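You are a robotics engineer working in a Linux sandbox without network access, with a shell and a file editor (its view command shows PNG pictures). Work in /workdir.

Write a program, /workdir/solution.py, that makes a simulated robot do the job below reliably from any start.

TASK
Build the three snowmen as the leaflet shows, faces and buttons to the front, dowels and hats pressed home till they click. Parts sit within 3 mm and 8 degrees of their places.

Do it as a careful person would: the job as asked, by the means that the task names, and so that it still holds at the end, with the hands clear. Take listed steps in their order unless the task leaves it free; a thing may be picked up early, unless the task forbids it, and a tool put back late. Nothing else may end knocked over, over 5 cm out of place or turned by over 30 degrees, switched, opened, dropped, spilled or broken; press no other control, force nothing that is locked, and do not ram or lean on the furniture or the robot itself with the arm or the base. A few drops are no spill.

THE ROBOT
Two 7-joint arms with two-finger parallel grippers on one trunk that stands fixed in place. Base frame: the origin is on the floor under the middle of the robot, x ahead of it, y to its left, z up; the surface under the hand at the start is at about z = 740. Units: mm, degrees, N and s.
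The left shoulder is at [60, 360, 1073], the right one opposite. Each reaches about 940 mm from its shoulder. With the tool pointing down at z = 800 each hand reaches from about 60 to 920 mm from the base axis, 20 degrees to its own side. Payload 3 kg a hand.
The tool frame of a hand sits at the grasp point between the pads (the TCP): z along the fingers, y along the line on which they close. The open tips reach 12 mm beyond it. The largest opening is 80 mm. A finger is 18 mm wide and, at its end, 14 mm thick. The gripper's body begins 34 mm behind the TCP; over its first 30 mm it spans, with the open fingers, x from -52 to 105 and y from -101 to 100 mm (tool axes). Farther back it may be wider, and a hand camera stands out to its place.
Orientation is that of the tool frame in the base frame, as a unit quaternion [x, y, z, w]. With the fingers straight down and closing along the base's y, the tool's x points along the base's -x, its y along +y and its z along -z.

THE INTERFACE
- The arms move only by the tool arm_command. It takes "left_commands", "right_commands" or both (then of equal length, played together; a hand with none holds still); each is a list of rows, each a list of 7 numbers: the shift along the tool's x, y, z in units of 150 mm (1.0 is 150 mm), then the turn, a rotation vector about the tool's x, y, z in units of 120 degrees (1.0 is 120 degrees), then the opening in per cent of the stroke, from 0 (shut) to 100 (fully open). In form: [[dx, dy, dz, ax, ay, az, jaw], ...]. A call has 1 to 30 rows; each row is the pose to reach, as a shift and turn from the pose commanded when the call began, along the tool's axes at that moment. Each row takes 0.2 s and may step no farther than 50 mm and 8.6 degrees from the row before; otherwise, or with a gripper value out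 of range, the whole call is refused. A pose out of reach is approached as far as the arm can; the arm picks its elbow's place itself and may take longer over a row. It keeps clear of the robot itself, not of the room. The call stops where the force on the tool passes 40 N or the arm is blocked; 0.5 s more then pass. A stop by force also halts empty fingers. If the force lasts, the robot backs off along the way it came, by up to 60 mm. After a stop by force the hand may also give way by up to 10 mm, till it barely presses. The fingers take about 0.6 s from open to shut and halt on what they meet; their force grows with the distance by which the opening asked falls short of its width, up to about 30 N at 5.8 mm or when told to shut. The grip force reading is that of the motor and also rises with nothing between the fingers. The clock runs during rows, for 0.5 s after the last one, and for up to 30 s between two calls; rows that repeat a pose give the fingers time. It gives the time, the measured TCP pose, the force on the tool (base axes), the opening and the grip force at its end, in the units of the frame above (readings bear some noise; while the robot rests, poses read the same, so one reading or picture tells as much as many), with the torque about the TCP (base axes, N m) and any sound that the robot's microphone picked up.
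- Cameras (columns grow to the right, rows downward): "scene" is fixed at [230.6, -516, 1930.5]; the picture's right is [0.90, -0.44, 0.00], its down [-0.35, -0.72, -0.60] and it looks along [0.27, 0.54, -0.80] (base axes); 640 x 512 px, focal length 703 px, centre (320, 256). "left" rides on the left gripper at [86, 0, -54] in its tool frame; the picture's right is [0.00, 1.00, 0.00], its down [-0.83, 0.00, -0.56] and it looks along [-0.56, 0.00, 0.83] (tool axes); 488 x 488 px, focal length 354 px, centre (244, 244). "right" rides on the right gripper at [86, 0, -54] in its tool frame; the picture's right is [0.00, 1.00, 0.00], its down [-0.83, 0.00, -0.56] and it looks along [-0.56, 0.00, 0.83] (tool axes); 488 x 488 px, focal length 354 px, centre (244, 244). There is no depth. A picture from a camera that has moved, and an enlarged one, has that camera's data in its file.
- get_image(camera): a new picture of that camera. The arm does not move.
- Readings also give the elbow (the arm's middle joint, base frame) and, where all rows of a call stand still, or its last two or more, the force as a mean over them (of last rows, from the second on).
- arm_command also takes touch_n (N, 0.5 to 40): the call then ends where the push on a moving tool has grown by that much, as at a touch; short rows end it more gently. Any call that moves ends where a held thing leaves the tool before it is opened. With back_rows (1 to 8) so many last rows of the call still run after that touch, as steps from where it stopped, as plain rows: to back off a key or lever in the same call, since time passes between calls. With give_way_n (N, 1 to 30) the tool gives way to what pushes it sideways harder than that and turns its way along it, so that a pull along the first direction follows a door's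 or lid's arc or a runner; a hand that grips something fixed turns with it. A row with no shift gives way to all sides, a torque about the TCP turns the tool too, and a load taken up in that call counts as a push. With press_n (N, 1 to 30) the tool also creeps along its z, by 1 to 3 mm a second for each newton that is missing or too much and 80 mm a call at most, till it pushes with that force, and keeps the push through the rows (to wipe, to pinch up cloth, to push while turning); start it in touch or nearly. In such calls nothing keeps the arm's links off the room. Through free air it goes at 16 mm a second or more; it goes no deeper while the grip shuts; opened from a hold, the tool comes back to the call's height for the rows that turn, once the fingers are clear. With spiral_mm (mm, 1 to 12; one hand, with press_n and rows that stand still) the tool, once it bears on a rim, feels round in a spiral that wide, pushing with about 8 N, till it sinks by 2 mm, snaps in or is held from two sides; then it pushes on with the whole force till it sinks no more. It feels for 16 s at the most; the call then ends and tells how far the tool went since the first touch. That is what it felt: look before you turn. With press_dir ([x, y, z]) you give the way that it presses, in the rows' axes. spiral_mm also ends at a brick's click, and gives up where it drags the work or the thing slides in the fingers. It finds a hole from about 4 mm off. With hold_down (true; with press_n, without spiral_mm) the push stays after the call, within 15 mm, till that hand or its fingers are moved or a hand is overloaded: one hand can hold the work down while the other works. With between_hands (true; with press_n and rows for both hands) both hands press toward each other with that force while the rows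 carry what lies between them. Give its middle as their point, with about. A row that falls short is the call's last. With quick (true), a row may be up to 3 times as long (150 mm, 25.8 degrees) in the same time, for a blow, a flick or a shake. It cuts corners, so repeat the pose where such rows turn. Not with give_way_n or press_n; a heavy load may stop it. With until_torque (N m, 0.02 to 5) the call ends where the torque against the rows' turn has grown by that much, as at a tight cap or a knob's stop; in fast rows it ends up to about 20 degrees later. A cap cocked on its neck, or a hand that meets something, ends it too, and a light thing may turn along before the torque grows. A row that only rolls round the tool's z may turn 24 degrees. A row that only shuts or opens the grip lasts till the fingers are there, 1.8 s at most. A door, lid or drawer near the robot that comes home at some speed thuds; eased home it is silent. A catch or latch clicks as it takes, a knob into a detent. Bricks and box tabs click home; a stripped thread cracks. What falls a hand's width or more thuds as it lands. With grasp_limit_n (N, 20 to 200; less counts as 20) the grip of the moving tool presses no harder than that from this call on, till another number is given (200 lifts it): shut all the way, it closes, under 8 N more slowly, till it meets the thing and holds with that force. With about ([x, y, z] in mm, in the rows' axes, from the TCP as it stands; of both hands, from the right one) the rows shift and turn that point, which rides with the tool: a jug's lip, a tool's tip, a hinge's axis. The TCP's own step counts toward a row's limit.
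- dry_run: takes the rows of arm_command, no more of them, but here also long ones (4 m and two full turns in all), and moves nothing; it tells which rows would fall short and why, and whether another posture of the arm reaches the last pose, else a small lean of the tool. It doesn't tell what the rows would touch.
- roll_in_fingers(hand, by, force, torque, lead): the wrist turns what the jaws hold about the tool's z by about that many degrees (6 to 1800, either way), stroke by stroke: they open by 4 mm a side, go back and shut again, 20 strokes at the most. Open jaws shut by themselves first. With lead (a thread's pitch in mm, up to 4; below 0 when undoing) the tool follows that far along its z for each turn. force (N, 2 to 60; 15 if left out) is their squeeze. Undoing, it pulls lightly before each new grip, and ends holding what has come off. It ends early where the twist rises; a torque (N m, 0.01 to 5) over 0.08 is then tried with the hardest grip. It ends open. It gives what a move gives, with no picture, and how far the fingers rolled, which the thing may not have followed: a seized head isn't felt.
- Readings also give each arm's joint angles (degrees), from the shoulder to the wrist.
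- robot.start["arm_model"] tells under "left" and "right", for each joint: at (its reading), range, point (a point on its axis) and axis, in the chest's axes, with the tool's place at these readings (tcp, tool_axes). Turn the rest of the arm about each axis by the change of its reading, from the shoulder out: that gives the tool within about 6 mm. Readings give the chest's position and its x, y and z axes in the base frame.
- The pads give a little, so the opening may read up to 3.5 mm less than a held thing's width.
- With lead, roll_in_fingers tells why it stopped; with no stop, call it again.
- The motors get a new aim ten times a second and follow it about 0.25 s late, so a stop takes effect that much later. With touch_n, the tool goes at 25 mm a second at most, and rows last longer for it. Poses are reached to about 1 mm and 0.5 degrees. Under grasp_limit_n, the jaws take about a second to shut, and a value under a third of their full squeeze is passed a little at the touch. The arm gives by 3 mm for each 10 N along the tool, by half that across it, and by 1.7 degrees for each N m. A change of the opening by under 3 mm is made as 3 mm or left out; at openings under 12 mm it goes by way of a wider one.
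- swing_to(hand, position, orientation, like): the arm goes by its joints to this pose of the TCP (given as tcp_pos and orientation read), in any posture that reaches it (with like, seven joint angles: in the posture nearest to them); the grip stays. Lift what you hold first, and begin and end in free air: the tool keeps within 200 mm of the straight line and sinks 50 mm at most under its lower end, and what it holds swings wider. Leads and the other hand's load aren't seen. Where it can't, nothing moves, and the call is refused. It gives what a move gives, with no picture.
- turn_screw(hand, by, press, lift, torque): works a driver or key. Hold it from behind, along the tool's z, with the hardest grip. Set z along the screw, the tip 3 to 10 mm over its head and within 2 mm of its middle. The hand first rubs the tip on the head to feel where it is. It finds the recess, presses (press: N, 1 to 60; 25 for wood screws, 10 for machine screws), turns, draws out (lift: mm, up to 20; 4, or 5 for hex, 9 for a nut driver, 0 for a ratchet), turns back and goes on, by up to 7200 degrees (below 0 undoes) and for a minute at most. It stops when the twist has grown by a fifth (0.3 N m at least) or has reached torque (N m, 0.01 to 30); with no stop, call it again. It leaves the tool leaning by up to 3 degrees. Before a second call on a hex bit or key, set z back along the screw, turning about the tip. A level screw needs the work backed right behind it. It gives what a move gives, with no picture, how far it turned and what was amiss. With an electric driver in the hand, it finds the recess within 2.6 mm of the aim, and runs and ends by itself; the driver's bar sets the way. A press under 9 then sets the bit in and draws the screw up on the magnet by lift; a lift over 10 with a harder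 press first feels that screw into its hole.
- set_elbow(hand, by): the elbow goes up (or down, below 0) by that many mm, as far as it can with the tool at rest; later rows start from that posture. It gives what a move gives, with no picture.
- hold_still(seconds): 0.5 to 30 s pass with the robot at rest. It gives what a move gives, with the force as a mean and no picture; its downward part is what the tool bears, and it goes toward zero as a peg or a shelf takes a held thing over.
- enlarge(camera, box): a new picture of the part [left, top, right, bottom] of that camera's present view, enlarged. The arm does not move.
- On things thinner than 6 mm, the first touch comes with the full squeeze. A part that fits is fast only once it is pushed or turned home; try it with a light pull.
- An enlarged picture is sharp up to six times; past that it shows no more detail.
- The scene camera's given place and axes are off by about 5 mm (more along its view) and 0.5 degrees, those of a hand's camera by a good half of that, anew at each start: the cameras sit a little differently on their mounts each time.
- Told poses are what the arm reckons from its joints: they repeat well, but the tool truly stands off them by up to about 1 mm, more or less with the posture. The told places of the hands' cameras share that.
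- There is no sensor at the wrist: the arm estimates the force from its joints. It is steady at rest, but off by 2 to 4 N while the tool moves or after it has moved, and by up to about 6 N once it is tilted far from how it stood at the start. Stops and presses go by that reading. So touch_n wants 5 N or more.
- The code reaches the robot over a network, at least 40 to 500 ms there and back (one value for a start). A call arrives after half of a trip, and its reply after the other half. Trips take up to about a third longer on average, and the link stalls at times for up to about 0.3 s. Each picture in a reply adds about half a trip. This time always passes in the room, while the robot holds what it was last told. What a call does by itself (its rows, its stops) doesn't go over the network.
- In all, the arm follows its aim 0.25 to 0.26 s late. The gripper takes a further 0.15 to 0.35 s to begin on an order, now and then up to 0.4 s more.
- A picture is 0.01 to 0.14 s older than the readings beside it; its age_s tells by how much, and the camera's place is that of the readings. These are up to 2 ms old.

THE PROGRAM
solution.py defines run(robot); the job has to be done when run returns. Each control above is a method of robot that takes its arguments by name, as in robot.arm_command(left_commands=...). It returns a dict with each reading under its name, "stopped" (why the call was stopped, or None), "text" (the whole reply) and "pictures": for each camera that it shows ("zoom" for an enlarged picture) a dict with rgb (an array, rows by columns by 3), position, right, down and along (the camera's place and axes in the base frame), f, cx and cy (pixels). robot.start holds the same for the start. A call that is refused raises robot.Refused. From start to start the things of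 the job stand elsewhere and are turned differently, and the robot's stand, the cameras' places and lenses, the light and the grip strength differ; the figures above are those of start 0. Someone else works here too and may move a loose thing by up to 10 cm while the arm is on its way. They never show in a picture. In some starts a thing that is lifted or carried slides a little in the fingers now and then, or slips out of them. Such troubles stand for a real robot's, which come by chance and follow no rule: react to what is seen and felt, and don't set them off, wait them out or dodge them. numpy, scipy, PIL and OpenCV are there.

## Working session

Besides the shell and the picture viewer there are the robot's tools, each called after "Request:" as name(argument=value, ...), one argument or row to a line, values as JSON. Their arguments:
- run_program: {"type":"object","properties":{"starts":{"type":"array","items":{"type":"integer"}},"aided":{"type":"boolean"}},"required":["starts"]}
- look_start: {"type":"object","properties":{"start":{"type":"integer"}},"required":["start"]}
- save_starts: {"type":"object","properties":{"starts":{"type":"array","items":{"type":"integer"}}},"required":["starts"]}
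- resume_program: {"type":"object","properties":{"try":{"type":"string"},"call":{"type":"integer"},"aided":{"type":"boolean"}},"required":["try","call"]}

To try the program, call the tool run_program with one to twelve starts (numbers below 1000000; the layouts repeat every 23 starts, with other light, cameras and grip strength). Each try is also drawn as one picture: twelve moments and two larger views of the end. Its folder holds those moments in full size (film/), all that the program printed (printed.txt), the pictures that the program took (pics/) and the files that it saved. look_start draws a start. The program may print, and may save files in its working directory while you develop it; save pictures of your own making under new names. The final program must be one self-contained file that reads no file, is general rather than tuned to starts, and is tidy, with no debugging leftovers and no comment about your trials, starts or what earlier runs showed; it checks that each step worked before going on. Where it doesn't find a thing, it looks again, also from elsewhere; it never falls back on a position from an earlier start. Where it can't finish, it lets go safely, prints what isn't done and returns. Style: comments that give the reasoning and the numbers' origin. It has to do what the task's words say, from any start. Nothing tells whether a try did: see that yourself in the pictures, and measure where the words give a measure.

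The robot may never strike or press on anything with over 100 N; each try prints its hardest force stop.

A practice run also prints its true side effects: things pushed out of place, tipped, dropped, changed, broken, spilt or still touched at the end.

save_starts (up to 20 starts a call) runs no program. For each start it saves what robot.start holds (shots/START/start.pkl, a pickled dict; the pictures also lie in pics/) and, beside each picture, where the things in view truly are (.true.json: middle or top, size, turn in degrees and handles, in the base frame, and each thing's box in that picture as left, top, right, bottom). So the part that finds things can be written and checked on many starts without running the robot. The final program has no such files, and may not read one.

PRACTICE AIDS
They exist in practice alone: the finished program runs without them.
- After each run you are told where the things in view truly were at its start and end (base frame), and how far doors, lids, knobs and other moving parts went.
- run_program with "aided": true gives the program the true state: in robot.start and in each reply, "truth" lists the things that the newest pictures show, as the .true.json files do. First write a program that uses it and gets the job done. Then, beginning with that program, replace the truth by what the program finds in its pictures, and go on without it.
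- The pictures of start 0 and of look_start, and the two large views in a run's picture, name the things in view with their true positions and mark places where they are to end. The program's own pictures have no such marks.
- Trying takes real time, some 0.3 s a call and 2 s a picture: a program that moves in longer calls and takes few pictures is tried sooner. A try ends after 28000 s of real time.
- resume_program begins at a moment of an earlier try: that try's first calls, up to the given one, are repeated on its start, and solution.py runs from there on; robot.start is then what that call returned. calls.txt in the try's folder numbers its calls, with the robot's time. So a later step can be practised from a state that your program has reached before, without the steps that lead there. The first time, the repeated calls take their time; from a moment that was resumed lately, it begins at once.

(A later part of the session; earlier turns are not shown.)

```bash
cd /workdir && cat src/h_job.py | head -330
```

```text
# ---------------------------------------------------------------- the job

# Places (from the base) over which pictures are taken: first the usual ones, then the rest of the table.
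SURVEY = {'left': [(-70, 330), (170, 340), (90, 60), (-170, 110)], 'right': [(70, -290)]}
SEARCH = [(-240, 380), (-240, 100), (-240, -170), (-200, -420), (0, 440), (290, 220), (40, -120), (230, -370)]
PARK = {'left': (400, 480, 1050), 'right': (480, -300, 1050)}     # before each shoulder, out of the other arm's way
ALL_ROUND = np.arange(0, 360, 15)


class Job:
    def __init__(self, robot):
        self.robot, self.bench = robot, Bench()
        self.arms = left, right = Arm(robot, 'left', self.bench), Arm(robot, 'right', self.bench)
        left.other, right.other = right, left
        self.focus = np.zeros(3)        # where the part in question was last known to be

    # ---- arms

    def park(self, arm):
        place = np.array([PARK[arm.side]], float)
        if np.linalg.norm(arm.p - place) > 10:
            (q,), (cost,) = arm.postures(place, hand_axes([180], [0]))
            if np.isinf(cost):
                raise Trouble(f'the {arm.side} arm cannot park')
            arm.swing(q)

    def arms_for(self, point):
        """The arms, the better one for that place first. Both reach the base and what lies just right of it."""
        return self.arms if self.bench.local(point)[1] > -140 else self.arms[::-1]

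    def face(self, point, azimuths, elevations, distances, arms=None, size=10.0, skip=(), toll=None):
        """Brings a camera to look at the point from one of these sides, with a free view of `size` mm round it."""
        bench = self.bench
        for arm in arms or self.arms_for(point):
            self.park(arm.other)
            p, R = arm.camera_poses(point, *grid(azimuths, elevations, distances))
            sight = p + R @ CAMERA_PLACE - point
            runs = np.arange(size + 8, 150, 12)
            cone = np.concatenate([point + unit(sight)[:, None] * runs[:, None],
                                   np.broadcast_to(size * (1 - runs / 220)[:, None], (len(p), len(runs), 1))], axis=2)
            hidden = -np.minimum(bench.room(cone, OBSTACLES), between(cone, bench.balls(skip)))
            cost = np.maximum(hidden, 0) / 2 + (toll(unit(sight)) if toll else 0)
            cost[~arm.reaches(p, R) | (bench.hand_room(p, R, WIDEST) < 14)] = np.inf
            best = np.argsort(cost)[:min(100, np.isfinite(cost).sum())]
            q, seconds = arm.postures(p[best], R[best])
            if np.isfinite(seconds).any():
                arm.swing(q[(cost[best] + seconds).argmin()])
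                return arm
        raise Trouble('no place for the camera')

    # ---- getting to know the bench

    def locate_base(self):
        """The rings in a start picture; where the arms hide them, both hands step to the right till they show."""
        pictures = self.robot.start['pictures']
        for _ in range(3):
            for view in [arm.seen(pictures[arm.side]) for arm in self.arms] + [View(pictures['scene'])]:
                found = find_base(view)
                if found:
                    self.bench.origin, self.bench.axes = found
                    return
            for arm in self.arms[::-1]:
                arm.line(arm.p - 130 * Y)
            pictures = {name: self.robot.get_image(camera=name)['pictures'][name] for name in pictures}
        raise Trouble('the base is not to be seen')

    def calibrate(self, arm):
        """Pictures of the rings from above, from both sides and from near by show how the camera is mounted."""
        views, spread = [], np.array([-20, 0, 20])
        for azimuth, elevation, distance in (0, 82, 380), (90, 60, 270), (0, 56, 200), (-90, 60, 270), (0, 40, 300), (0, 75, 230):
            middle = self.bench.point(0, 0, BASE_TOP)
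            try:
                self.face(middle, azimuth + spread, elevation + spread / 4, [distance], [arm],
                          toll=lambda sight: angle(-sight, direction(azimuth, -elevation)) / 8)
            except Trouble:
                continue
            views.append(arm.view(middle, 115 if views else 170))
            if len(views) == 1:
                self.bench.origin, self.bench.axes = find_base(views[0]) or (self.bench.origin, self.bench.axes)
            result = len(views) >= 4 and calibrate(views, self.bench)
            if result:
                arm.mount, self.bench.origin, self.bench.axes = result
                return
        raise Trouble(f'the {arm.side} camera does not see the rings well enough')

    def survey(self, spot, distance=370):
        point = self.bench.point(*spot, TABLE_TOP + 10)
        arm = self.face(point, ALL_ROUND[::2], (66, 76, 86), [distance], toll=lambda sight: 12 * (1 - sight[:, 2]))
        view = arm.view()
        observe(self.bench, view)
        return view

    # ---- finding a part

    def candidates(self, shape, tolerance):
        """The part itself, or else the unnamed ones of its sort and about its size, the likeliest first."""
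        if self.bench.known(shape):
            return [self.bench.known(shape)]
        alike = [other for other in SHAPES.values() if other.kind == shape.kind]
        if shape.is_bead:
            alike = [other for other in BEAD_SHAPES if abs(other.radius - shape.radius) <= tolerance]
        things = [thing for thing in self.bench.things if not thing.named and thing.shape in alike]
        return sorted(things, key=lambda thing: (thing.examined, thing.moves + thing.hemmed_in,
                                                 abs(thing.shape.radius - shape.radius)))

    def find(self, shape):
        """The part, seen from near by; or a bead that may be it, but has to be moved before it can be read."""
        bench, focus = self.bench, self.focus
        spots = [spot for side in SURVEY.values() for spot in side] + SEARCH
        spots = [bench.local(focus)[:2]] + sorted(spots, key=lambda spot: np.linalg.norm(bench.local(focus)[:2] - spot))
        strays, tried = [], np.zeros((0, 3))        # patches of its colour that no known part explains
        for looks in range(45):
            things = self.candidates(shape, 2.1 if looks < 4 or spots else 20)
            if things and things[0].examined:
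                self.focus = things[0].p
                return things[0]
            try:
                if things:
                    self.examine(things[0])
                elif strays:
                    place = strays.pop(0)
                    if np.count_nonzero(cdist([place], tried) < 25) < 2:
                        tried = np.vstack([tried, place])
                        self.examine_part(shape, place)
                elif spots:
                    view = self.survey(spots.pop(0), 320)
                    patches = [] if shape.is_bead else patches_of(view, shape, open_table(view, bench))
                    strays = sorted((view.at_height(uv, TABLE_TOP + 20) for uv in patches),
                                    key=lambda place: np.linalg.norm(place - focus))[:3]
                else:
                    break
            except Trouble as trouble:
                print(f'While looking for the {shape.name}: {trouble}')
        return None

    def examine(self, thing):
        bench, thing.examined, self.focus = self.bench, True, thing.p
        if thing.shape.is_bead:
            self.examine_bead(thing)
        elif thing.named and bench.engaged(thing):
            self.inspect(thing, self.arms)
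        elif not thing.is_standing_dowel():
            # It is looked for anew, as a far picture may have mistaken it.
            bench.things.remove(thing)
            seen = self.examine_part(thing.shape, thing.p)
            if seen:
                seen.moves, seen.hemmed_in = thing.moves, thing.hemmed_in
        elif thing.pixel > 0.7:
            observe(bench, self.face(thing.p, ALL_ROUND, (42, 52), (170, 210), skip=[thing]).view())

    def examine_part(self, shape, place):
        """Close pictures from two or three sides show a scarf, hat or dowel however it lies. Returns it, or None."""
        bench, views = self.bench, []
        shapes = [shape] + [other for other in SHAPES.values()
                            if other.kind == shape.kind == 'hat' and other is not shape and not bench.known(other)]
        # The hand has to keep off it though it isn't known yet.
        blank = Thing(SHAPES['ball', 'red'], place, np.eye(3))

        def toll(sight):
            return sum(np.maximum(0, 60 - angle(sight, view.eye - place)) / 3 for view in views) + 3 * sight[:, 2]

        for _ in range(3):
            bench.things.append(blank)
            try:
                arm = self.face(place, ALL_ROUND, (42, 55, 68), (170, 210), size=20, skip=[blank], toll=toll)
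            finally:
                bench.things.remove(blank)
            views.append(arm.view())
            thing = read_part(bench, views, shapes, place)
            if thing:
                thing.examined, thing.pixel = True, views[-1].pixel(thing.p)
                bench.things.append(thing)
                return thing
        return None

    def examine_bead(self, thing):
        """Walks the camera round a bead till its hole and its spots have shown what it is and how it lies."""
        bench, views = self.bench, []
        thing.oriented = False

        def toll(sight):
            """Toward the face if there is a hint of it, and away from the sides seen already."""
            novelty = np.min([85 + 0 * sight[:, 0]] + [angle(sight, view.eye - thing.p) for view in views], axis=0)
            if thing.hint is None:
                return -novelty / 5 + 4 * sight[:, 2]
            return -np.minimum(novelty, 25) / 2 + angle(sight, thing.hint + 0.5 * Z) / 5

        while len(views) < 5 and not thing.oriented:
            arm = self.face(thing.p, ALL_ROUND, (30, 42, 60), (165, 220), size=thing.shape.radius, skip=[thing], toll=toll)
            views.append(arm.view(thing.p, thing.shape.radius + 18))
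            views[-1].hide(bench.balls([thing]))
            thing.hint, thing.pixel = None, 0.4
            if read_bead(bench, views, thing, [shape for shape in BEAD_SHAPES if not bench.known(shape)]) < 0.4:
                bench.things.remove(thing)
                observe(bench, arm.view())
                return

    # ---- carrying a part

    def grasp(self, arm, thing, plan):
        bench, R, rise = self.bench, plan.pick.R, plan.pick.rise * Z
        arm.swing(plan.pick.posture)
        observe(bench, arm.view())
        if thing not in bench.things:
            raise Trouble('it is no longer where it was')
        p = thing.p - R @ plan.hold.p
        if bench.hand_room(p[None], R[None], plan.gap)[0] < -0.8:
            raise Trouble('something is in the way of the fingers')
        arm.line(p + rise, R, jaw=plan.gap)
        arm.feel(p, R, 8)
        landed = np.linalg.norm(arm.p - p) < 3
        if landed and thing.shape.is_soft:
            arm.pinch(plan.width)       # a scarf's 9.5 mm hole squashes with it, and has to take the dowel
        elif landed:
            arm.grip(0)
        else:
            arm.shun(plan.pick.posture)
        # The pads give, so the opening reads up to 3.5 mm less than a hard part's width.
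        if not (landed and arm.squeeze > 0.8 and -5.5 < arm.width - plan.width < 3):
            thing.examined, thing.pixel = False, np.inf
            arm.grip(plan.gap)
            arm.line(p + rise, R, jaw=WIDEST)
            raise Trouble('the fingers did not close on it' if landed else 'the hand met something')
        # The fingers have drawn it to their middle.
        offset = (thing.p - arm.p) @ arm.R
        offset[1] = plan.hold.p[1]
        arm.held, arm.hold = thing, (offset, arm.R.T @ thing.R if thing.shape.is_bead else plan.hold.R)
        thing.p, thing.R = arm.p + arm.R @ offset, arm.R @ arm.hold[1]
        arm.gripped, arm.pick = arm.width, plan.pick._replace(p=p)

    def lift(self, arm, rise):
        """Guarded, since a part that sticks on its dowel would take the light base with it."""
        top = arm.aim[0] + rise * Z
        arm.feel(top, force=9) if rise > HOVER else arm.line(top)
        if arm.has_lost() or arm.p[2] < top[2] - 5:
            raise Trouble('it did not come up with the hand')

    def approach(self, arm, destination, gap):
        """Carries the part to over its destination, by the hold it really has."""
        choice = destination(arm, arm.held, Holds(arm.hold[0][None], arm.hold[1][None], 0), gap).best()
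        if np.isinf(choice.cost):
            raise Trouble('it cannot be put there as it is held')
        arm.swing(choice.posture)
        if arm.has_lost():
            raise Trouble('it has slipped out')
        return choice

    def gauge_hold(self, arm, view, play=0.9):
        """Measures how the part sits in the fingers. It may have slid down, and sideways by about `play` mm."""
        thing = arm.held
        shape = thing.shape
        view.hide(self.bench.balls([thing]))

        def fitted(slack, up=Z, drop=0, tilt=0):
            return fit(shape.pieces, thing.p - drop * up, turn(arm.R[:, 1], tilt) @ thing.R, [view], 4.0,
                       slack, align(Z, up), tilt_slack=0.01 if shape.is_bead else 4)

        # One picture shows distance badly, so the hold is trusted unless a slid one fits clearly better.
        best = fitted([0.6 if play else 0.2] * 3)
        if play:
            up_at_pick = arm.R @ arm.pick.R[2]
            ups = [Z, up_at_pick] if angle(up_at_pick, Z) > 15 else [Z]
            starts = product(ups, (0, 6, -6), [0] if shape.is_bead or best.support > 0.6 else (-14, -7, 0, 7, 14))
            slid = max((fitted((play, play, 6), *start) for start in starts), key=lambda result: result.support)
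            best = slid if slid.support > best.support + 0.1 else best
        if best.support < 0.3:
            return
        R = best.R
        if shape.is_bead:
            axis, clear = find_hole([view], best.p, shape.radius, R[:, 2], 16)
            # The grasp itself is truer than this measure, unless the bead has turned by some degrees.
            if clear > 0.5 and angle(axis, R[:, 2]) > 3:
                R = align(R[:, 2], axis) @ R
        thing.p, thing.R = best.p, R
        arm.hold = (thing.p - arm.p) @ arm.R, arm.R.T @ R

    def release(self, arm, gap, rise):
        thing, arm.held = arm.held, None
        arm.line(arm.p, jaw=gap)        # aiming where it is takes the push off before the fingers open
        arm.line(arm.aim[0] + rise * Z, jaw=WIDEST)
        return thing

    def set_down(self, arm, gap):
        bench, thing = self.bench, arm.held
        for _ in range(3):
            choice = self.approach(arm, on_the_table, gap)
            p, R, view = thing.p - choice.rise * Z, thing.R, arm.view()
            self.gauge_hold(arm, view)
            observe(bench, view, thing)
            if bench.hand_room(choice.p[None], choice.R[None], gap, [thing])[0] > 0 and between(
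                    carried(thing.shape.balls, p, R)[None], bench.balls([thing]))[0] > 5:
                break
        else:
            raise Trouble('no spot on the table is free')
        p[2] = bench.ground(p) + thing.shape.stand(R)
        arm.feel(*arm.holding(p - 0.7 * Z, R))
        thing.p, self.focus = np.append(thing.p[:2], p[2]), p
        self.release(arm, gap, choice.rise)
        thing.hint, thing.expected = (thing.R[:, 0], thing.R) if thing.oriented else (None, None)
        thing.examined, thing.pixel, thing.moves = False, np.inf, thing.moves + 1

    # ---- building

    def sight_guide(self, arm, play):
        """Measures the part in the fingers and what it goes onto in one picture, so that the camera's errors cancel.

        Returns the mouth of the socket or the tip of the dowel, and the direction of the way in.
        """
        bench, thing = self.bench, arm.held
        colour = thing.shape.colour
        view = arm.view()
        self.gauge_hold(arm, view, play)
        if thing.shape.kind == 'dowel':
            arm.line(*arm.holding(bench.socket(colour) + (10 - thing.shape.low) * Z, upright(thing.R)))
            view = arm.view(bench.socket(colour) + 5 * Z, 24)
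            self.gauge_hold(arm, view, 0)
            view.hide(bench.balls())
            ring = find_socket(view, colour, bench.socket(colour))
            # Where the fingers hide the ring, its place from the calibration has to do.
            return ring.p if ring.support > 0.4 else bench.socket(colour), Z
        # The scarf has the tip's colour and lies behind it, so the two are measured as one.
        stack = bench.stack(colour)
        dowel, pieces = stack[0], stack[0].shape.pieces[1:]
        if thing.shape.kind == 'head':
            pieces = pieces + [piece.raised(stack[-1].p[2] - dowel.p[2]) for piece in stack[-1].shape.pieces]
        view.hide(bench.balls([dowel, stack[-1]] if thing.shape.kind == 'head' else [dowel]))
        result = fit(pieces, dowel.p, dowel.R, [view], 4.0, (0.4, 0.4, 0.5), tilt_slack=play, pivot=dowel.shape.low)
        if view.match(pieces, result.p, result.R)[1] < 0.5:
```

```bash
cd /workdir && cat src/h_job.py | tail -n +331
```

```text
            raise Trouble('its dowel is not to be seen')
        dowel.p, dowel.R = result.p, result.R
        return dowel.p + dowel.shape.high * dowel.R[:, 2], dowel.R[:, 2]

    def enter(self, arm, gap):
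        """Brings the held part onto its dowel, or the dowel into its socket."""
        thing = arm.held
        shape, (seat, front) = thing.shape, self.bench.seat(thing.shape)
        # Dowels and hats go in by 7 mm before they bind; the others go deeper than a misjudged hold could feign.
        depth = 6 if shape.clicks else 13
        for play in 0.9, 2.0, 4.0:
            choice = self.approach(arm, on_its_seat, gap)
            mouth, axis = self.sight_guide(arm, play)
            R = align(Z, axis) @ (front if shape.is_bead else upright(thing.R))
            entry = mouth - shape.low * axis
            arm.line(*arm.holding(entry + max(thing.p[2] - entry[2], 5) * axis, R))
            arm.feel(*arm.holding(entry - depth * axis, R), pace=2)
            if arm.has_lost():
                raise Trouble('it has slipped out')
            if shape.is_soft:
                self.gauge_hold(arm, arm.view())        # it would slide in the light grip before a touch is felt
            # A scarf that has caught on the tip is never lifted off again, as it would pull the base up.
            if self.bench.engaged(thing, 3 if shape.is_soft else depth - 4):
                return
            # It stands on the rim: up again, and a new look.
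            arm.line(*arm.holding(entry + (seat[2] + choice.rise - entry[2]) * Z, R))
        raise Trouble('it does not go in')

    def settle(self, arm, gap):
        """Takes an engaged part down to its seat and lets go.

        A dowel has 2 degrees of play in its socket and stays as it is pushed, so each part sets it upright anew.
        """
        thing = arm.held
        shape, (seat, front) = thing.shape, self.bench.seat(thing.shape)
        R = front if shape.is_bead else upright(thing.R)

        def centre():
            arm.line(*arm.holding(np.append(seat[:2], thing.p[2]), R))

        if shape.clicks:
            centre()
            # The arm yields 0.6 mm for each newton, so a press has to aim well beyond the seat. The second
            # one goes so far that the palm takes over if a dowel slides in the fingers.
            for beyond, force in (20, 20), (45 if shape.kind == 'dowel' else 25, 30):
                if not thing.clicked and not arm.has_lost():
                    thing.clicked = 'snap' in arm.line(*arm.holding(seat - beyond * Z, R), pace=2, touch_n=force)['text']
            centre()
        else:
            arm.feel(*arm.holding(seat - 1.5 * Z, R), force=8, pace=5)
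            if thing.p[2] > seat[2] + 3 and not shape.is_soft:
                arm.line(*arm.holding(seat - 6 * Z, R), pace=5, touch_n=16)
        self.release(arm, gap, rise_from(self.bench, shape, seat) + max(0, seat[2] - thing.p[2]))
        thing.p, thing.R, self.focus = seat, R, seat
        for dowel in self.bench.stack(shape.colour)[:1]:
            dowel.p, dowel.R = self.bench.seat(dowel.shape)

    def inspect(self, thing, arms):
        """Looks whether a part is on its snowman, and how it sits. Returns what is amiss, if anything."""
        bench, shape = self.bench, thing.shape
        (seat, front), stack = bench.seat(shape), [thing] + bench.stack(shape.colour)
        # From some 35 degrees above its front, a part stands against the board and not against the white leaflet.
        arm = self.face(seat, (-20, 0, 20), (25, 35, 45), (170, 220, 280), arms, shape.radius, stack,
                        toll=lambda sight: angle(sight, front[:, 0] + 0.7 * Z) / 6)
        # A scarf may hang anywhere up to the dowel's tip, and askew.
        heights = range(0, 50 if shape.is_soft else 15, 7)
        view = arm.view(seat + heights[-1] / 2 * Z, shape.radius + 16 + heights[-1] / 2)
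        view.hide(bench.balls(stack))
        fits = [fit(shape.pieces, seat + up * Z, upright(thing.R), [view], 4.0, (0.7, 0.7, 5), pivot=shape.low,
                    tilt_slack=0.01 if shape.is_bead else 3 + up / 4) for up in heights]
        alike = [view.match(shape.pieces, result.p, result.R)[1] for result in fits]
        best = int(np.argmax([result.support + share - up / 150 for result, share, up in zip(fits, alike, heights)]))
        if alike[best] < 0.55 or fits[best].support < 0.25:
            bench.things.remove(thing)
            return 'it is not on its snowman'
        thing.p, thing.R = fits[best].p, fits[best].R
        thing.named = thing.oriented = thing.examined = True
        high, turned = thing.p[2] - seat[2], 0.0
        if shape.is_bead:
            # A head's cheeks merge with the scarf and the dowel's tip.
            materials = ('black', 'orange') if shape.kind == 'head' else (shape.colour,)
            score, _, thing.R = read_marks([centred(view, thing)], thing, [shape], Z, 1.0, materials)[0]
            thing.oriented = thing.examined = score > 0.3
            turned = np.linalg.norm(turn_between(thing.R, front)) if thing.oriented else 180
            # Beads slide freely, so one that seems a little high is only misjudged.
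            if high < 5:
                thing.p, high = seat, 0.0
        # Well within what the task allows, to leave room for the error of this measure.
        if high > 2.2 or turned > 5:
            return f'it sits {high:.1f} mm high and {turned:.0f} degrees turned'
        return None

    def lean_of(self, hat, arms):
        """How far (mm) a hat is off its socket's axis; the parts below it are off by less.

        Its brim is measured from above, from two sides so that the camera's errors cancel. Against the
        dark base it shows only by its tone, and a bead's outline may lie close beside it.
        """
        seat, stack = self.bench.seat(hat.shape)[0], [hat] + self.bench.stack(hat.shape.colour)
        brim, places, sides = [Piece(None, hat.shape.pieces[0].profile)], [], []

        def toll(sight):
            return 60 * (1 - sight[:, 2]) + sum(4 * unit(sight[:, :2]) @ side for side in sides)

        while len(places) < 2 and len(sides) < 4:
            arm = self.face(seat, ALL_ROUND, (70, 78, 86), (170, 220), arms, skip=stack, toll=toll)
            view = arm.view(seat, hat.shape.radius + 10)
            view.hide(self.bench.balls(stack))
            sides.append(unit(view.eye[:2] - seat[:2]))
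            result = max((fit(brim, seat + shift, np.eye(3), [view], 4.0, (5, 5, 0.5), swell_slack=0.4)
                          for shift in circle(2.5, 3)), key=lambda result: result.support)
            if result.support > 0.75:
                places.append(result.p)
        if not places:
            self.bench.things.remove(hat)
            raise Trouble('it is not on its snowman')
        hat.p = np.mean(places, axis=0)
        return np.linalg.norm((hat.p - seat)[:2])

    def fault(self, thing, arms):
        """What is amiss with a part on its snowman, if anything. A click tells better than a look that it is home."""
        amiss = None if thing.clicked else self.inspect(thing, arms)
        # Of the 3 mm allowed, 1.3 are left for the error of the measure; each try to right it leaves a little less.
        if not amiss and thing.shape.kind == 'hat' and self.lean_of(thing, arms) > 1.7 + 0.2 * thing.moves:
            amiss, thing.moves = 'the snowman leans', thing.moves + 1
        return amiss

    def plan(self, thing, to_seat=True):
        """The first arm that has a free grasp, and that grasp."""
        for arm in self.arms_for(thing.p):
            self.park(arm.other)
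            plan = plan_move(arm, thing, to_seat)
            if plan:
                return arm, plan
        return None, None

    def make_room(self, thing):
        """Where loose parts hem one in, sets aside that which is most in the way of the hand."""
        bench, everything = self.bench, self.bench.things
        loose = [other for other in everything
                 if other is not thing and other.shape.kind != 'dowel' and not bench.engaged(other)]
        bench.things = [other for other in everything if other not in loose]
        wish = plan_move(self.arms[0], thing) or plan_move(self.arms[1], thing)
        bench.things = everything

        def room(other):
            return bench.hand_room(wish.pick.p[None], wish.pick.R[None], wish.gap, set(everything) - {other})[0]

        for other in sorted(loose, key=room)[:3] if wish else []:
            if not other.examined and other.shape.is_bead:
                self.examine(other)
            arm, plan = self.plan(other, to_seat=False) if other in bench.things else (None, None)
            if plan:
                self.grasp(arm, other, plan)
                self.lift(arm, plan.pick.rise)
                return self.set_down(arm, plan.gap)

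    def advance(self, thing):
        """One grasp: the part goes to its seat, or to the table to be taken better."""
        bench, shape = self.bench, thing.shape
        arm, plan = self.plan(thing)
        if not plan:
            if thing.hemmed_in:
                self.make_room(thing)
            thing.examined, thing.pixel, thing.hemmed_in = False, np.inf, True
            self.survey(bench.local(thing.p)[:2], 240)
            raise Trouble('no grasp is free')
        # What is on its dowel already and only sits high or a little turned is put right where it is.
        seat, front = bench.seat(shape)
        turned = np.linalg.norm(turn_between(thing.R, front)) if shape.is_bead else 0
        in_place = bench.engaged(thing) and thing.oriented and turned < 40
        self.grasp(arm, thing, plan)
        if not in_place:
            self.lift(arm, plan.pick.rise)
            if plan.destination is on_the_table:
                return self.set_down(arm, plan.gap)
            self.enter(arm, plan.gap)
        elif shape.is_bead:
            # Raised a little, it doesn't turn the bead below it.
            arm.line(arm.aim[0] + 3 * Z)
            arm.line(*arm.holding(thing.p, front))
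        self.settle(arm, plan.gap)
        amiss = self.fault(thing, [arm, arm.other])
        # What should click and hasn't gets a second press, even if it looks to be home.
        if amiss or shape.clicks and not thing.clicked and not in_place:
            raise Trouble(amiss or 'it has not clicked')
        thing.built = True

    def put_back(self, arm, gap):
        """Takes the part back the way it came."""
        arm.swing(arm.pick.posture)
        arm.feel(arm.pick.p, arm.pick.R)
        self.release(arm, gap, arm.pick.rise)

    def empty_hand(self, arm):
        """After a trouble: notes it if the part has slipped out, and else sets it down."""
        thing, gap = arm.held, arm.gripped + 12
        for way_out in self.set_down, self.put_back, None:
            arm.read(self.robot.hold_still(seconds=1))
            thing.examined, thing.pixel, self.focus = False, np.inf, thing.p
            lost = arm.has_lost()
            if lost or self.bench.engaged(thing) or not way_out:
                if not lost:
                    arm.feel(arm.p - (thing.p[2] - self.bench.ground(thing.p) - thing.shape.stand(thing.R)) * Z)
                self.bench.things.remove(self.release(arm, gap, HOVER))
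                return
            try:
                return way_out(arm, gap)
            except Trouble as trouble:
                print(f'While setting down the {thing.shape.name}: {trouble}')

    def build(self, shape):
        """Brings a part to its seat, or checks that it still sits right. Returns whether it does."""
        bench, troubled = self.bench, False
        for _ in range(12):
            try:
                thing = bench.known(shape)
                if thing and thing.built:
                    amiss = self.fault(thing, self.arms)
                    thing.built = not amiss
                    if amiss:
                        raise Trouble(amiss)
                elif troubled and not thing:
                    # A part that has gone missing may have dropped onto its dowel.
                    thing = Thing(shape, *bench.seat(shape))
                    bench.things.append(thing)
                    thing.built = not self.inspect(thing, self.arms) and not shape.clicks
                thing, troubled = self.find(shape), False
                if not thing:
                    print(f'The {shape.name} is not to be found.')
                    return False
                if not thing.built:
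                    self.advance(thing)
                if thing.built:
                    return True
            except Trouble as trouble:
                print(f'The {shape.name}: {trouble}')
                troubled = True
                for arm in self.arms:
                    if arm.held:
                        self.empty_hand(arm)
        return False

    def work(self):
        self.locate_base()
        for arm in self.arms:
            self.calibrate(arm)
            for spot in SURVEY[arm.side]:
                with suppress(Trouble):
                    self.survey(spot)
        # A part that can't be had is tried once more when the others of its kind are out of the way.
        for kind, colour in product(STEPS, 2 * COLOURS):
            stack = self.bench.stack(colour)
            # A bead is looked at again before it is covered, since it can't be turned after that.
            if len(stack) == STEPS.index(kind) and all(self.build(top.shape) for top in stack[-1:] if top.shape.is_bead):
                self.build(SHAPES[kind, colour])
        for hat in [thing for thing in self.bench.things if thing.built and thing.shape.kind == 'hat']:
            self.build(hat.shape)
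        for arm in self.arms:
            self.park(arm)


def run(robot):
    job = Job(robot)
    try:
        job.work()
    except Trouble as trouble:
        print(f'Stopped: {trouble}')
    built = [thing.shape for thing in job.bench.things if thing.built]
    missing = [shape.name for shape in SHAPES.values() if shape not in built]
    print('Not done: ' + ', '.join(missing) if missing else 'All three snowmen are built.')
```

```bash
cd /workdir && cat src/g_plan.py
```

```text
# ---------------------------------------------------------------- choosing a grasp

# Where on the pads (tool x, y, z) a part may be held: their middle, or nearer the tips to keep those off the table.
PAD_SPOTS = np.array([(0, 0, 3), (0, 0, 6), (-3.5, 0, 6.5), (3.5, 0, 6.5), (0, 0, 8.5), (-5, 0, 9), (5, 0, 9),
                      (-6, 0, 9.8), (6, 0, 9.8)])
TALLEST_TIP = BASE_TOP - SOCKET_DEPTH + max(DOWEL_LENGTH.values())
HOVER = 55.0        # from this high over a part on the table the open fingers clear all beads


class Holds(namedtuple('Holds', 'p R toll')):
    """Poses of a part in the tool frame, and a toll for each. All tolls and costs are reckoned in seconds."""

    def take(self, rows):
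        return Holds(self.p[rows], self.R[rows], self.toll[rows])


def holds_on(thing, level, height, width, cramped):
    """Ways to close the fingers on a part at that height; for a bead, those from above it in orientation `level`.

    In a cramped place it may also be taken with the very tips, and a bead with the hand leaning farther to its side.
    """
    shape = thing.shape
    if shape.is_bead:
        pitches, rolls, spots = (-36, -24, -12, 0, 12, 24, 33, 39, 45, 51, 57), (0, -9, 9), PAD_SPOTS[:4]
        if cramped:
            pitches, rolls, spots = pitches + (-33, -30, -27, -18, 48, 54, 61), (0, -7, 7, -14, 14), PAD_SPOTS[1:]
        R = np.swapaxes(hand_axes(*grid(np.arange(5, 360, 10), pitches, rolls)), 1, 2) @ level
        R = R[np.abs(R[:, 1, 2]) < 0.72]           # not on the flat ends
    else:
        R, spots = turn(Y, np.arange(0, 360, 6)), PAD_SPOTS
        if cramped and shape.kind != 'dowel':
            spots = np.vstack([spots, [(x, 0, z) for x in (-6, -3, 0, 3, 6) for z in (12, 14.5)]])
    spot, i = grid(range(len(spots)), range(len(R)))
    p, R = spots[spot] - height * R[i, :, 2], R[i]
    toll = np.sum((spots[spot] - PAD_SPOTS[0]) ** 2, axis=1) / 12 + abs(height) / 10
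    if shape.is_bead and thing.oriented:
        # A pad that closes on a button would push the bead askew. So would one that closes on an edge
        # between its twelve facets, which lie round its waist at 15, 45, ... degrees from the face.
        edgewise = np.abs(np.degrees(np.arctan2(R[:, 1, 1], R[:, 1, 0])) % 30 - 15)
        toll += 0.6 * edgewise + 15 * np.abs(R[:, 1, 2]).clip(0, 0.2)
        toll += 4 * (np.abs(R[:, 1] @ unit([place for _, place in shape.marks]).T).max(axis=1) > 0.92)
    # What stands out beyond the pads, a nose or a brim, has to pass the fingers, and a dowel's end the palm.
    balls = carried(shape.balls if thing.oriented else shape.balls[:1], p, R)
    proud = np.abs(balls[..., 1]) + balls[..., 3] > width / 2 + 0.5
    room = np.min([box.distance(balls[..., :3]) for box in fingers(width)], axis=0) - balls[..., 3]
    palm = HAND[0].distance(balls[..., :3]) - balls[..., 3]
    return Holds(p, R, toll).take(~(proud & (room < 1.5) | (palm < 0.5)).any(axis=1))


def awkwardness(R):
    """A toll for the tool's lean; inf where the camera or the hand's side would be lower than the fingers."""
    up = R[..., 2, :]
    pitch, roll = np.degrees(np.arctan2(up[..., 0], -up[..., 2])), np.abs(90 - angle(up, Y))
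    return np.where((pitch > -39) & (pitch < 67) & (roll < 22), ((pitch - 8) / 35) ** 2 + roll / 10, np.inf)


def tightness(room):
    """A toll for a clearance (mm): none from 6 mm on, and more than a second grasp costs where it is next to nothing."""
    return np.where(room > 0.2, 0.7 * np.maximum(0, 6 - room) ** 2, np.inf)


def rise_from(bench, shape, p):
    """How far a part at p has to rise to be free: on the base, till it is above all dowels."""
    if shape.kind == 'dowel' or min(np.linalg.norm((p - bench.socket(colour))[:2]) for colour in COLOURS) > 8:
        return HOVER
    return max(HOVER, TALLEST_TIP + 14 - p[2] - shape.low)


Choice = namedtuple('Choice', 'cost row p R rise posture')


class Station:
    """Tool poses at one end of a carry: a row for each hold, a column for each pose (p, R) of the part there.

    The tool comes straight down by `rise`, after a level move of `aside` mm toward its camera's side.
    """

    def __init__(self, arm, holds, p, R, gap, rise=HOVER, aside=0.0, skip=(), toll=0.0):
        self.arm, self.gap, self.rise, self.aside, self.skip = arm, gap, rise, aside, skip
        self.R = R @ np.swapaxes(holds.R, 1, 2)[:, None]
        self.p = p - np.einsum('hvij,hj->hvi', self.R, holds.p)
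        self.hope = toll + awkwardness(self.R)
        for height in 0, rise:
            likely = np.isfinite(self.hope)
            self.hope[likely] += np.where(arm.reaches(self.p[likely] + height * Z, self.R[likely]), 0, np.inf)
        likely = np.isfinite(self.hope)
        self.hope[likely] += tightness(arm.bench.hand_room(self.p[likely], self.R[likely], gap, skip))
        self.cost = np.full(self.hope.shape, np.inf)
        self.postures = np.zeros(self.hope.shape + (7,))
        self.solved = np.zeros(self.hope.shape, bool)

    def solve(self, row_toll=0.0, count=120):
        """Works out the arm's postures and the whole way down for the most promising poses not yet solved."""
        rank = np.where(self.solved, np.inf, self.hope + np.reshape(row_toll, (-1, 1)))
        chosen = np.argsort(rank, axis=None)[:min(count, np.isfinite(rank).sum())]
        at = np.unravel_index(chosen, rank.shape)
        p, R, bench = self.p[at], self.R[at], self.arm.bench
        way = [height * Z for height in np.linspace(0, self.rise, 2 + int(self.rise / 60))[1:]]
        way.append(way[-1] - self.aside * unit(R[:, :, 0] * (1, 1, 0)))
        self.postures[at], seconds = self.arm.postures(p, R, way)
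        sweep = [bench.hand_room(p + shift, R, self.gap, self.skip) for shift in [9 * Z, 19 * Z, 32 * Z] + way[:-2]]
        sweep += [bench.hand_room(p + shift, R, WIDEST, self.skip) for shift in way[-2:]]
        self.cost[at] = self.hope[at] + seconds + tightness(np.min(sweep, axis=0)) / 2
        self.solved[at] = True

    def choice(self, row):
        column = self.cost[row].argmin()
        return Choice(self.cost[row, column], row, self.p[row, column], self.R[row, column], self.rise,
                      self.postures[row, column])

    def best(self, row_toll=0.0):
        """The cheapest pose that the arm can take; its cost, which includes the row's toll, is inf if there is none."""
        for _ in range(4):
            self.solve(row_toll)
            total = self.cost.min(axis=1) + row_toll
            if np.isfinite(total.min()):
                break
        return self.choice(total.argmin())._replace(cost=total.min())


def spins(shape):
    """The turns about its axis that leave a part the same."""
    return turn(Z, [0] if shape.is_bead else np.arange(0, 360, 15))


def where_it_lies(arm, thing, holds, gap):
    R = thing.R if thing.shape.is_bead else hand_level(thing.R[:, 2])
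    return Station(arm, holds, thing.p, R @ spins(thing.shape), gap, rise_from(arm.bench, thing.shape, thing.p))


def hand_level(axis):
    """An orientation with that z and a level y, so that fingers along y close level."""
    return turn(Z, np.degrees(np.arctan2(axis[1], axis[0]))) @ turn(Y, angle(axis, Z))


def on_its_seat(arm, thing, holds, gap):
    """On the snowman. The hand first stands aside, so that its camera sees the dowel's tip past the part."""
    shape = thing.shape
    p, R = arm.bench.seat(shape)
    aside = 0 if shape.kind == 'dowel' else shape.radius + 32
    toll = np.maximum(0, -holds.R[:, :1, 2]) * 10       # a low camera would judge distances badly
    if shape.kind == 'dowel':
        toll += 6 * (holds.R[:, :1, 2] > 0.68)          # and one that looks along a dowel has the fingers before the socket
    return Station(arm, holds, p, R @ spins(shape), gap, rise_from(arm.bench, shape, p), aside, [thing], toll)


def open_spots(arm, thing, count):
    """Places on the table with much room round them, near the base and the part; each with a toll."""
    bench = arm.bench
    x, y = grid(np.arange(-280, 100, 20), np.arange(-400, 440, 20))
    spots = bench.origin + np.column_stack([x, y, 0 * x]) @ bench.axes.T
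    ground = bench.ground(spots[:, None] + circle(45, 8))
    spots[:, 2] = ground[:, 0]
    balls = np.column_stack([spots + 25 * Z, 0 * x])[:, None]
    room = np.min([cdist(balls[:, 0, :3], bench.balls([thing])[:, :3]).min(axis=1, initial=200)]
                  + [box.distance(bench.local(balls[:, 0, :3])) for box in OBSTACLES], axis=0)
    # Seen from above, the arm is handiest some 450 mm from its shoulder, and as far from the trunk at least.
    handy = np.abs(np.linalg.norm((spots - arm.chain.points[1])[:, :2], axis=1) - 450)
    toll = (np.maximum(0, 130 - room) / 20) ** 2 + (handy / 100) ** 2 + np.linalg.norm(spots - thing.p, axis=1) / 300
    toll += (np.maximum(0, 480 - np.linalg.norm(spots[:, :2], axis=1)) / 30) ** 2
    toll[(np.ptp(ground, axis=1) > 0) | (room < 60)] = np.inf
    chosen, tolls = [], []
    for _ in range(count):
        chosen.append(spots[toll.argmin()])
        tolls.append(toll.min())
        toll[np.linalg.norm(spots - chosen[-1], axis=1) < 90] = np.inf
    return np.array(chosen), np.array(tolls)


def ways_to_lie(thing, holds, gap):
    """For each hold, the best way to lay the part down, a toll for what is then left to right, and the whole toll."""
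    shape = thing.shape
    # A hat tips over only at some 55 degrees and a scarf at more, so let go at less they stand up again.
    rest, roll = grid(shape.rests + [14, 28, 42] * (shape.kind in ('hat', 'scarf')), (0, -20, 20, -40, 40))
    # Turned by `spin` about its axis, it leaves the hand nearest to upright.
    up = direction(0, -80) @ holds.R
    spin = 180 - np.degrees(np.arctan2(up[:, 1], up[:, 0]))
    lying = turn(Y, rest) @ turn(Z, (spin[:, None] + roll) * (rest > 0))
    tool = lying @ np.swapaxes(holds.R, 1, 2)[:, None]
    corners = np.vstack([box.grid() for box in HAND + fingers(gap)])
    corners = corners[ConvexHull(corners).vertices] - holds.p[:, None]
    lowest = shape.stand(turn(Y, rest)) + (tool[..., 2, :] @ np.swapaxes(corners, 1, 2)).min(axis=2)
    # A further grasp takes some 30 s and rights a part by about 90 degrees.
    toll = 8 * (rest > 0) + rest / 3 + np.zeros_like(lowest)
    if shape.is_bead and thing.oriented:
        # Face down it would roll, and a nose to the side is where the next grasp needs a pad.
        _, sideways, up = np.moveaxis(lying[..., 0], -1, 0)
        toll += 25 * np.maximum(0, -up - 0.4)
        toll += (30 if shape.kind == 'head' else 5) * sideways ** 2 * np.sin(np.radians(rest))
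    whole = toll + awkwardness(tool) + tightness(lowest)
    best = np.arange(len(toll)), whole.argmin(axis=1)
    return lying[best], toll[best], whole[best]


def on_the_table(arm, thing, holds, gap):
    """On an open spot, as upright as each hold allows, and turned so that the next grasp is an easy one."""
    shape, (lying, tilt_toll, _) = thing.shape, ways_to_lie(thing, holds, gap)
    spots, spot_tolls = open_spots(arm, thing, 3)
    spot, yaw = grid(range(len(spots)), np.arange(0, 360, 15))
    # The next grasp comes aslant from the side of the face, or of the top if the part isn't upright yet.
    aslant = hand_axes(yaw + 180, 45)
    ahead = arm.postures(spots[spot] + 20 * Z, aslant, [HOVER * Z])[1]
    ahead = np.minimum(ahead - min(ahead.min(), 1e3), 25) / 2
    ahead += tightness(arm.bench.hand_room(spots[spot] + 25 * Z, aslant, WIDEST, [thing]) + 1).clip(0, 12)
    p = spots[spot] + shape.stand(lying)[:, None, None] * Z
    return Station(arm, holds, p, turn(Z, yaw) @ lying[:, None], gap, skip=[thing],
                   toll=tilt_toll[:, None] + spot_tolls[spot] - spot_tolls[0] + ahead)


Plan = namedtuple('Plan', 'cost pick hold width gap destination')


def plan_carry(arm, thing, destination, cramped):
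    """The best grasp that is free both where the part lies and at the destination, or None."""
    plans = []
    level = arm.bench.seat(thing.shape)[1] if destination is on_its_seat else thing.R
    for height, width in thing.shape.grips:
        holds, gap = holds_on(thing, level, height, width, cramped), width + (6 if cramped else 12)
        if not len(holds.p):
            continue
        if destination is on_its_seat:
            hope = on_its_seat(arm, thing, holds, gap).hope.min(axis=1)
        else:
            hope = ways_to_lie(thing, holds, gap)[2]
        holds, hope = holds.take(np.isfinite(hope)), hope[np.isfinite(hope)]
        pick = where_it_lies(arm, thing, holds, gap)
        for _ in range(5):
            pick.solve(holds.toll + hope)
            so_far = holds.toll + pick.cost.min(axis=1, initial=np.inf)
            rows = np.argsort(so_far + hope)[:min(10, np.isfinite(so_far + hope).sum())]
            if len(rows):
                place = destination(arm, thing, holds.take(rows), gap).best(so_far[rows])
                row, hope[rows] = rows[place.row], np.inf
                if np.isfinite(place.cost):
                    plans.append(Plan(place.cost, pick.choice(row), holds.take(row), width, gap, destination))
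                    break
        if plans:
            break
    return plans[0] if plans else None


def plan_move(arm, thing, to_seat=True):
    """Straight to its seat if that is as good as by way of the table, which costs a second grasp; or None."""
    for cramped in False, True:
        direct = plan_carry(arm, thing, on_its_seat, cramped) if to_seat and thing.named and thing.oriented else None
        detour = 18 + 15 * thing.moves
        if direct and direct.cost < detour + 8:
            return direct
        staged = plan_carry(arm, thing, on_the_table, cramped)
        if direct or staged:
            return direct if not staged or direct and direct.cost < staged.cost + detour else staged
    return None
```

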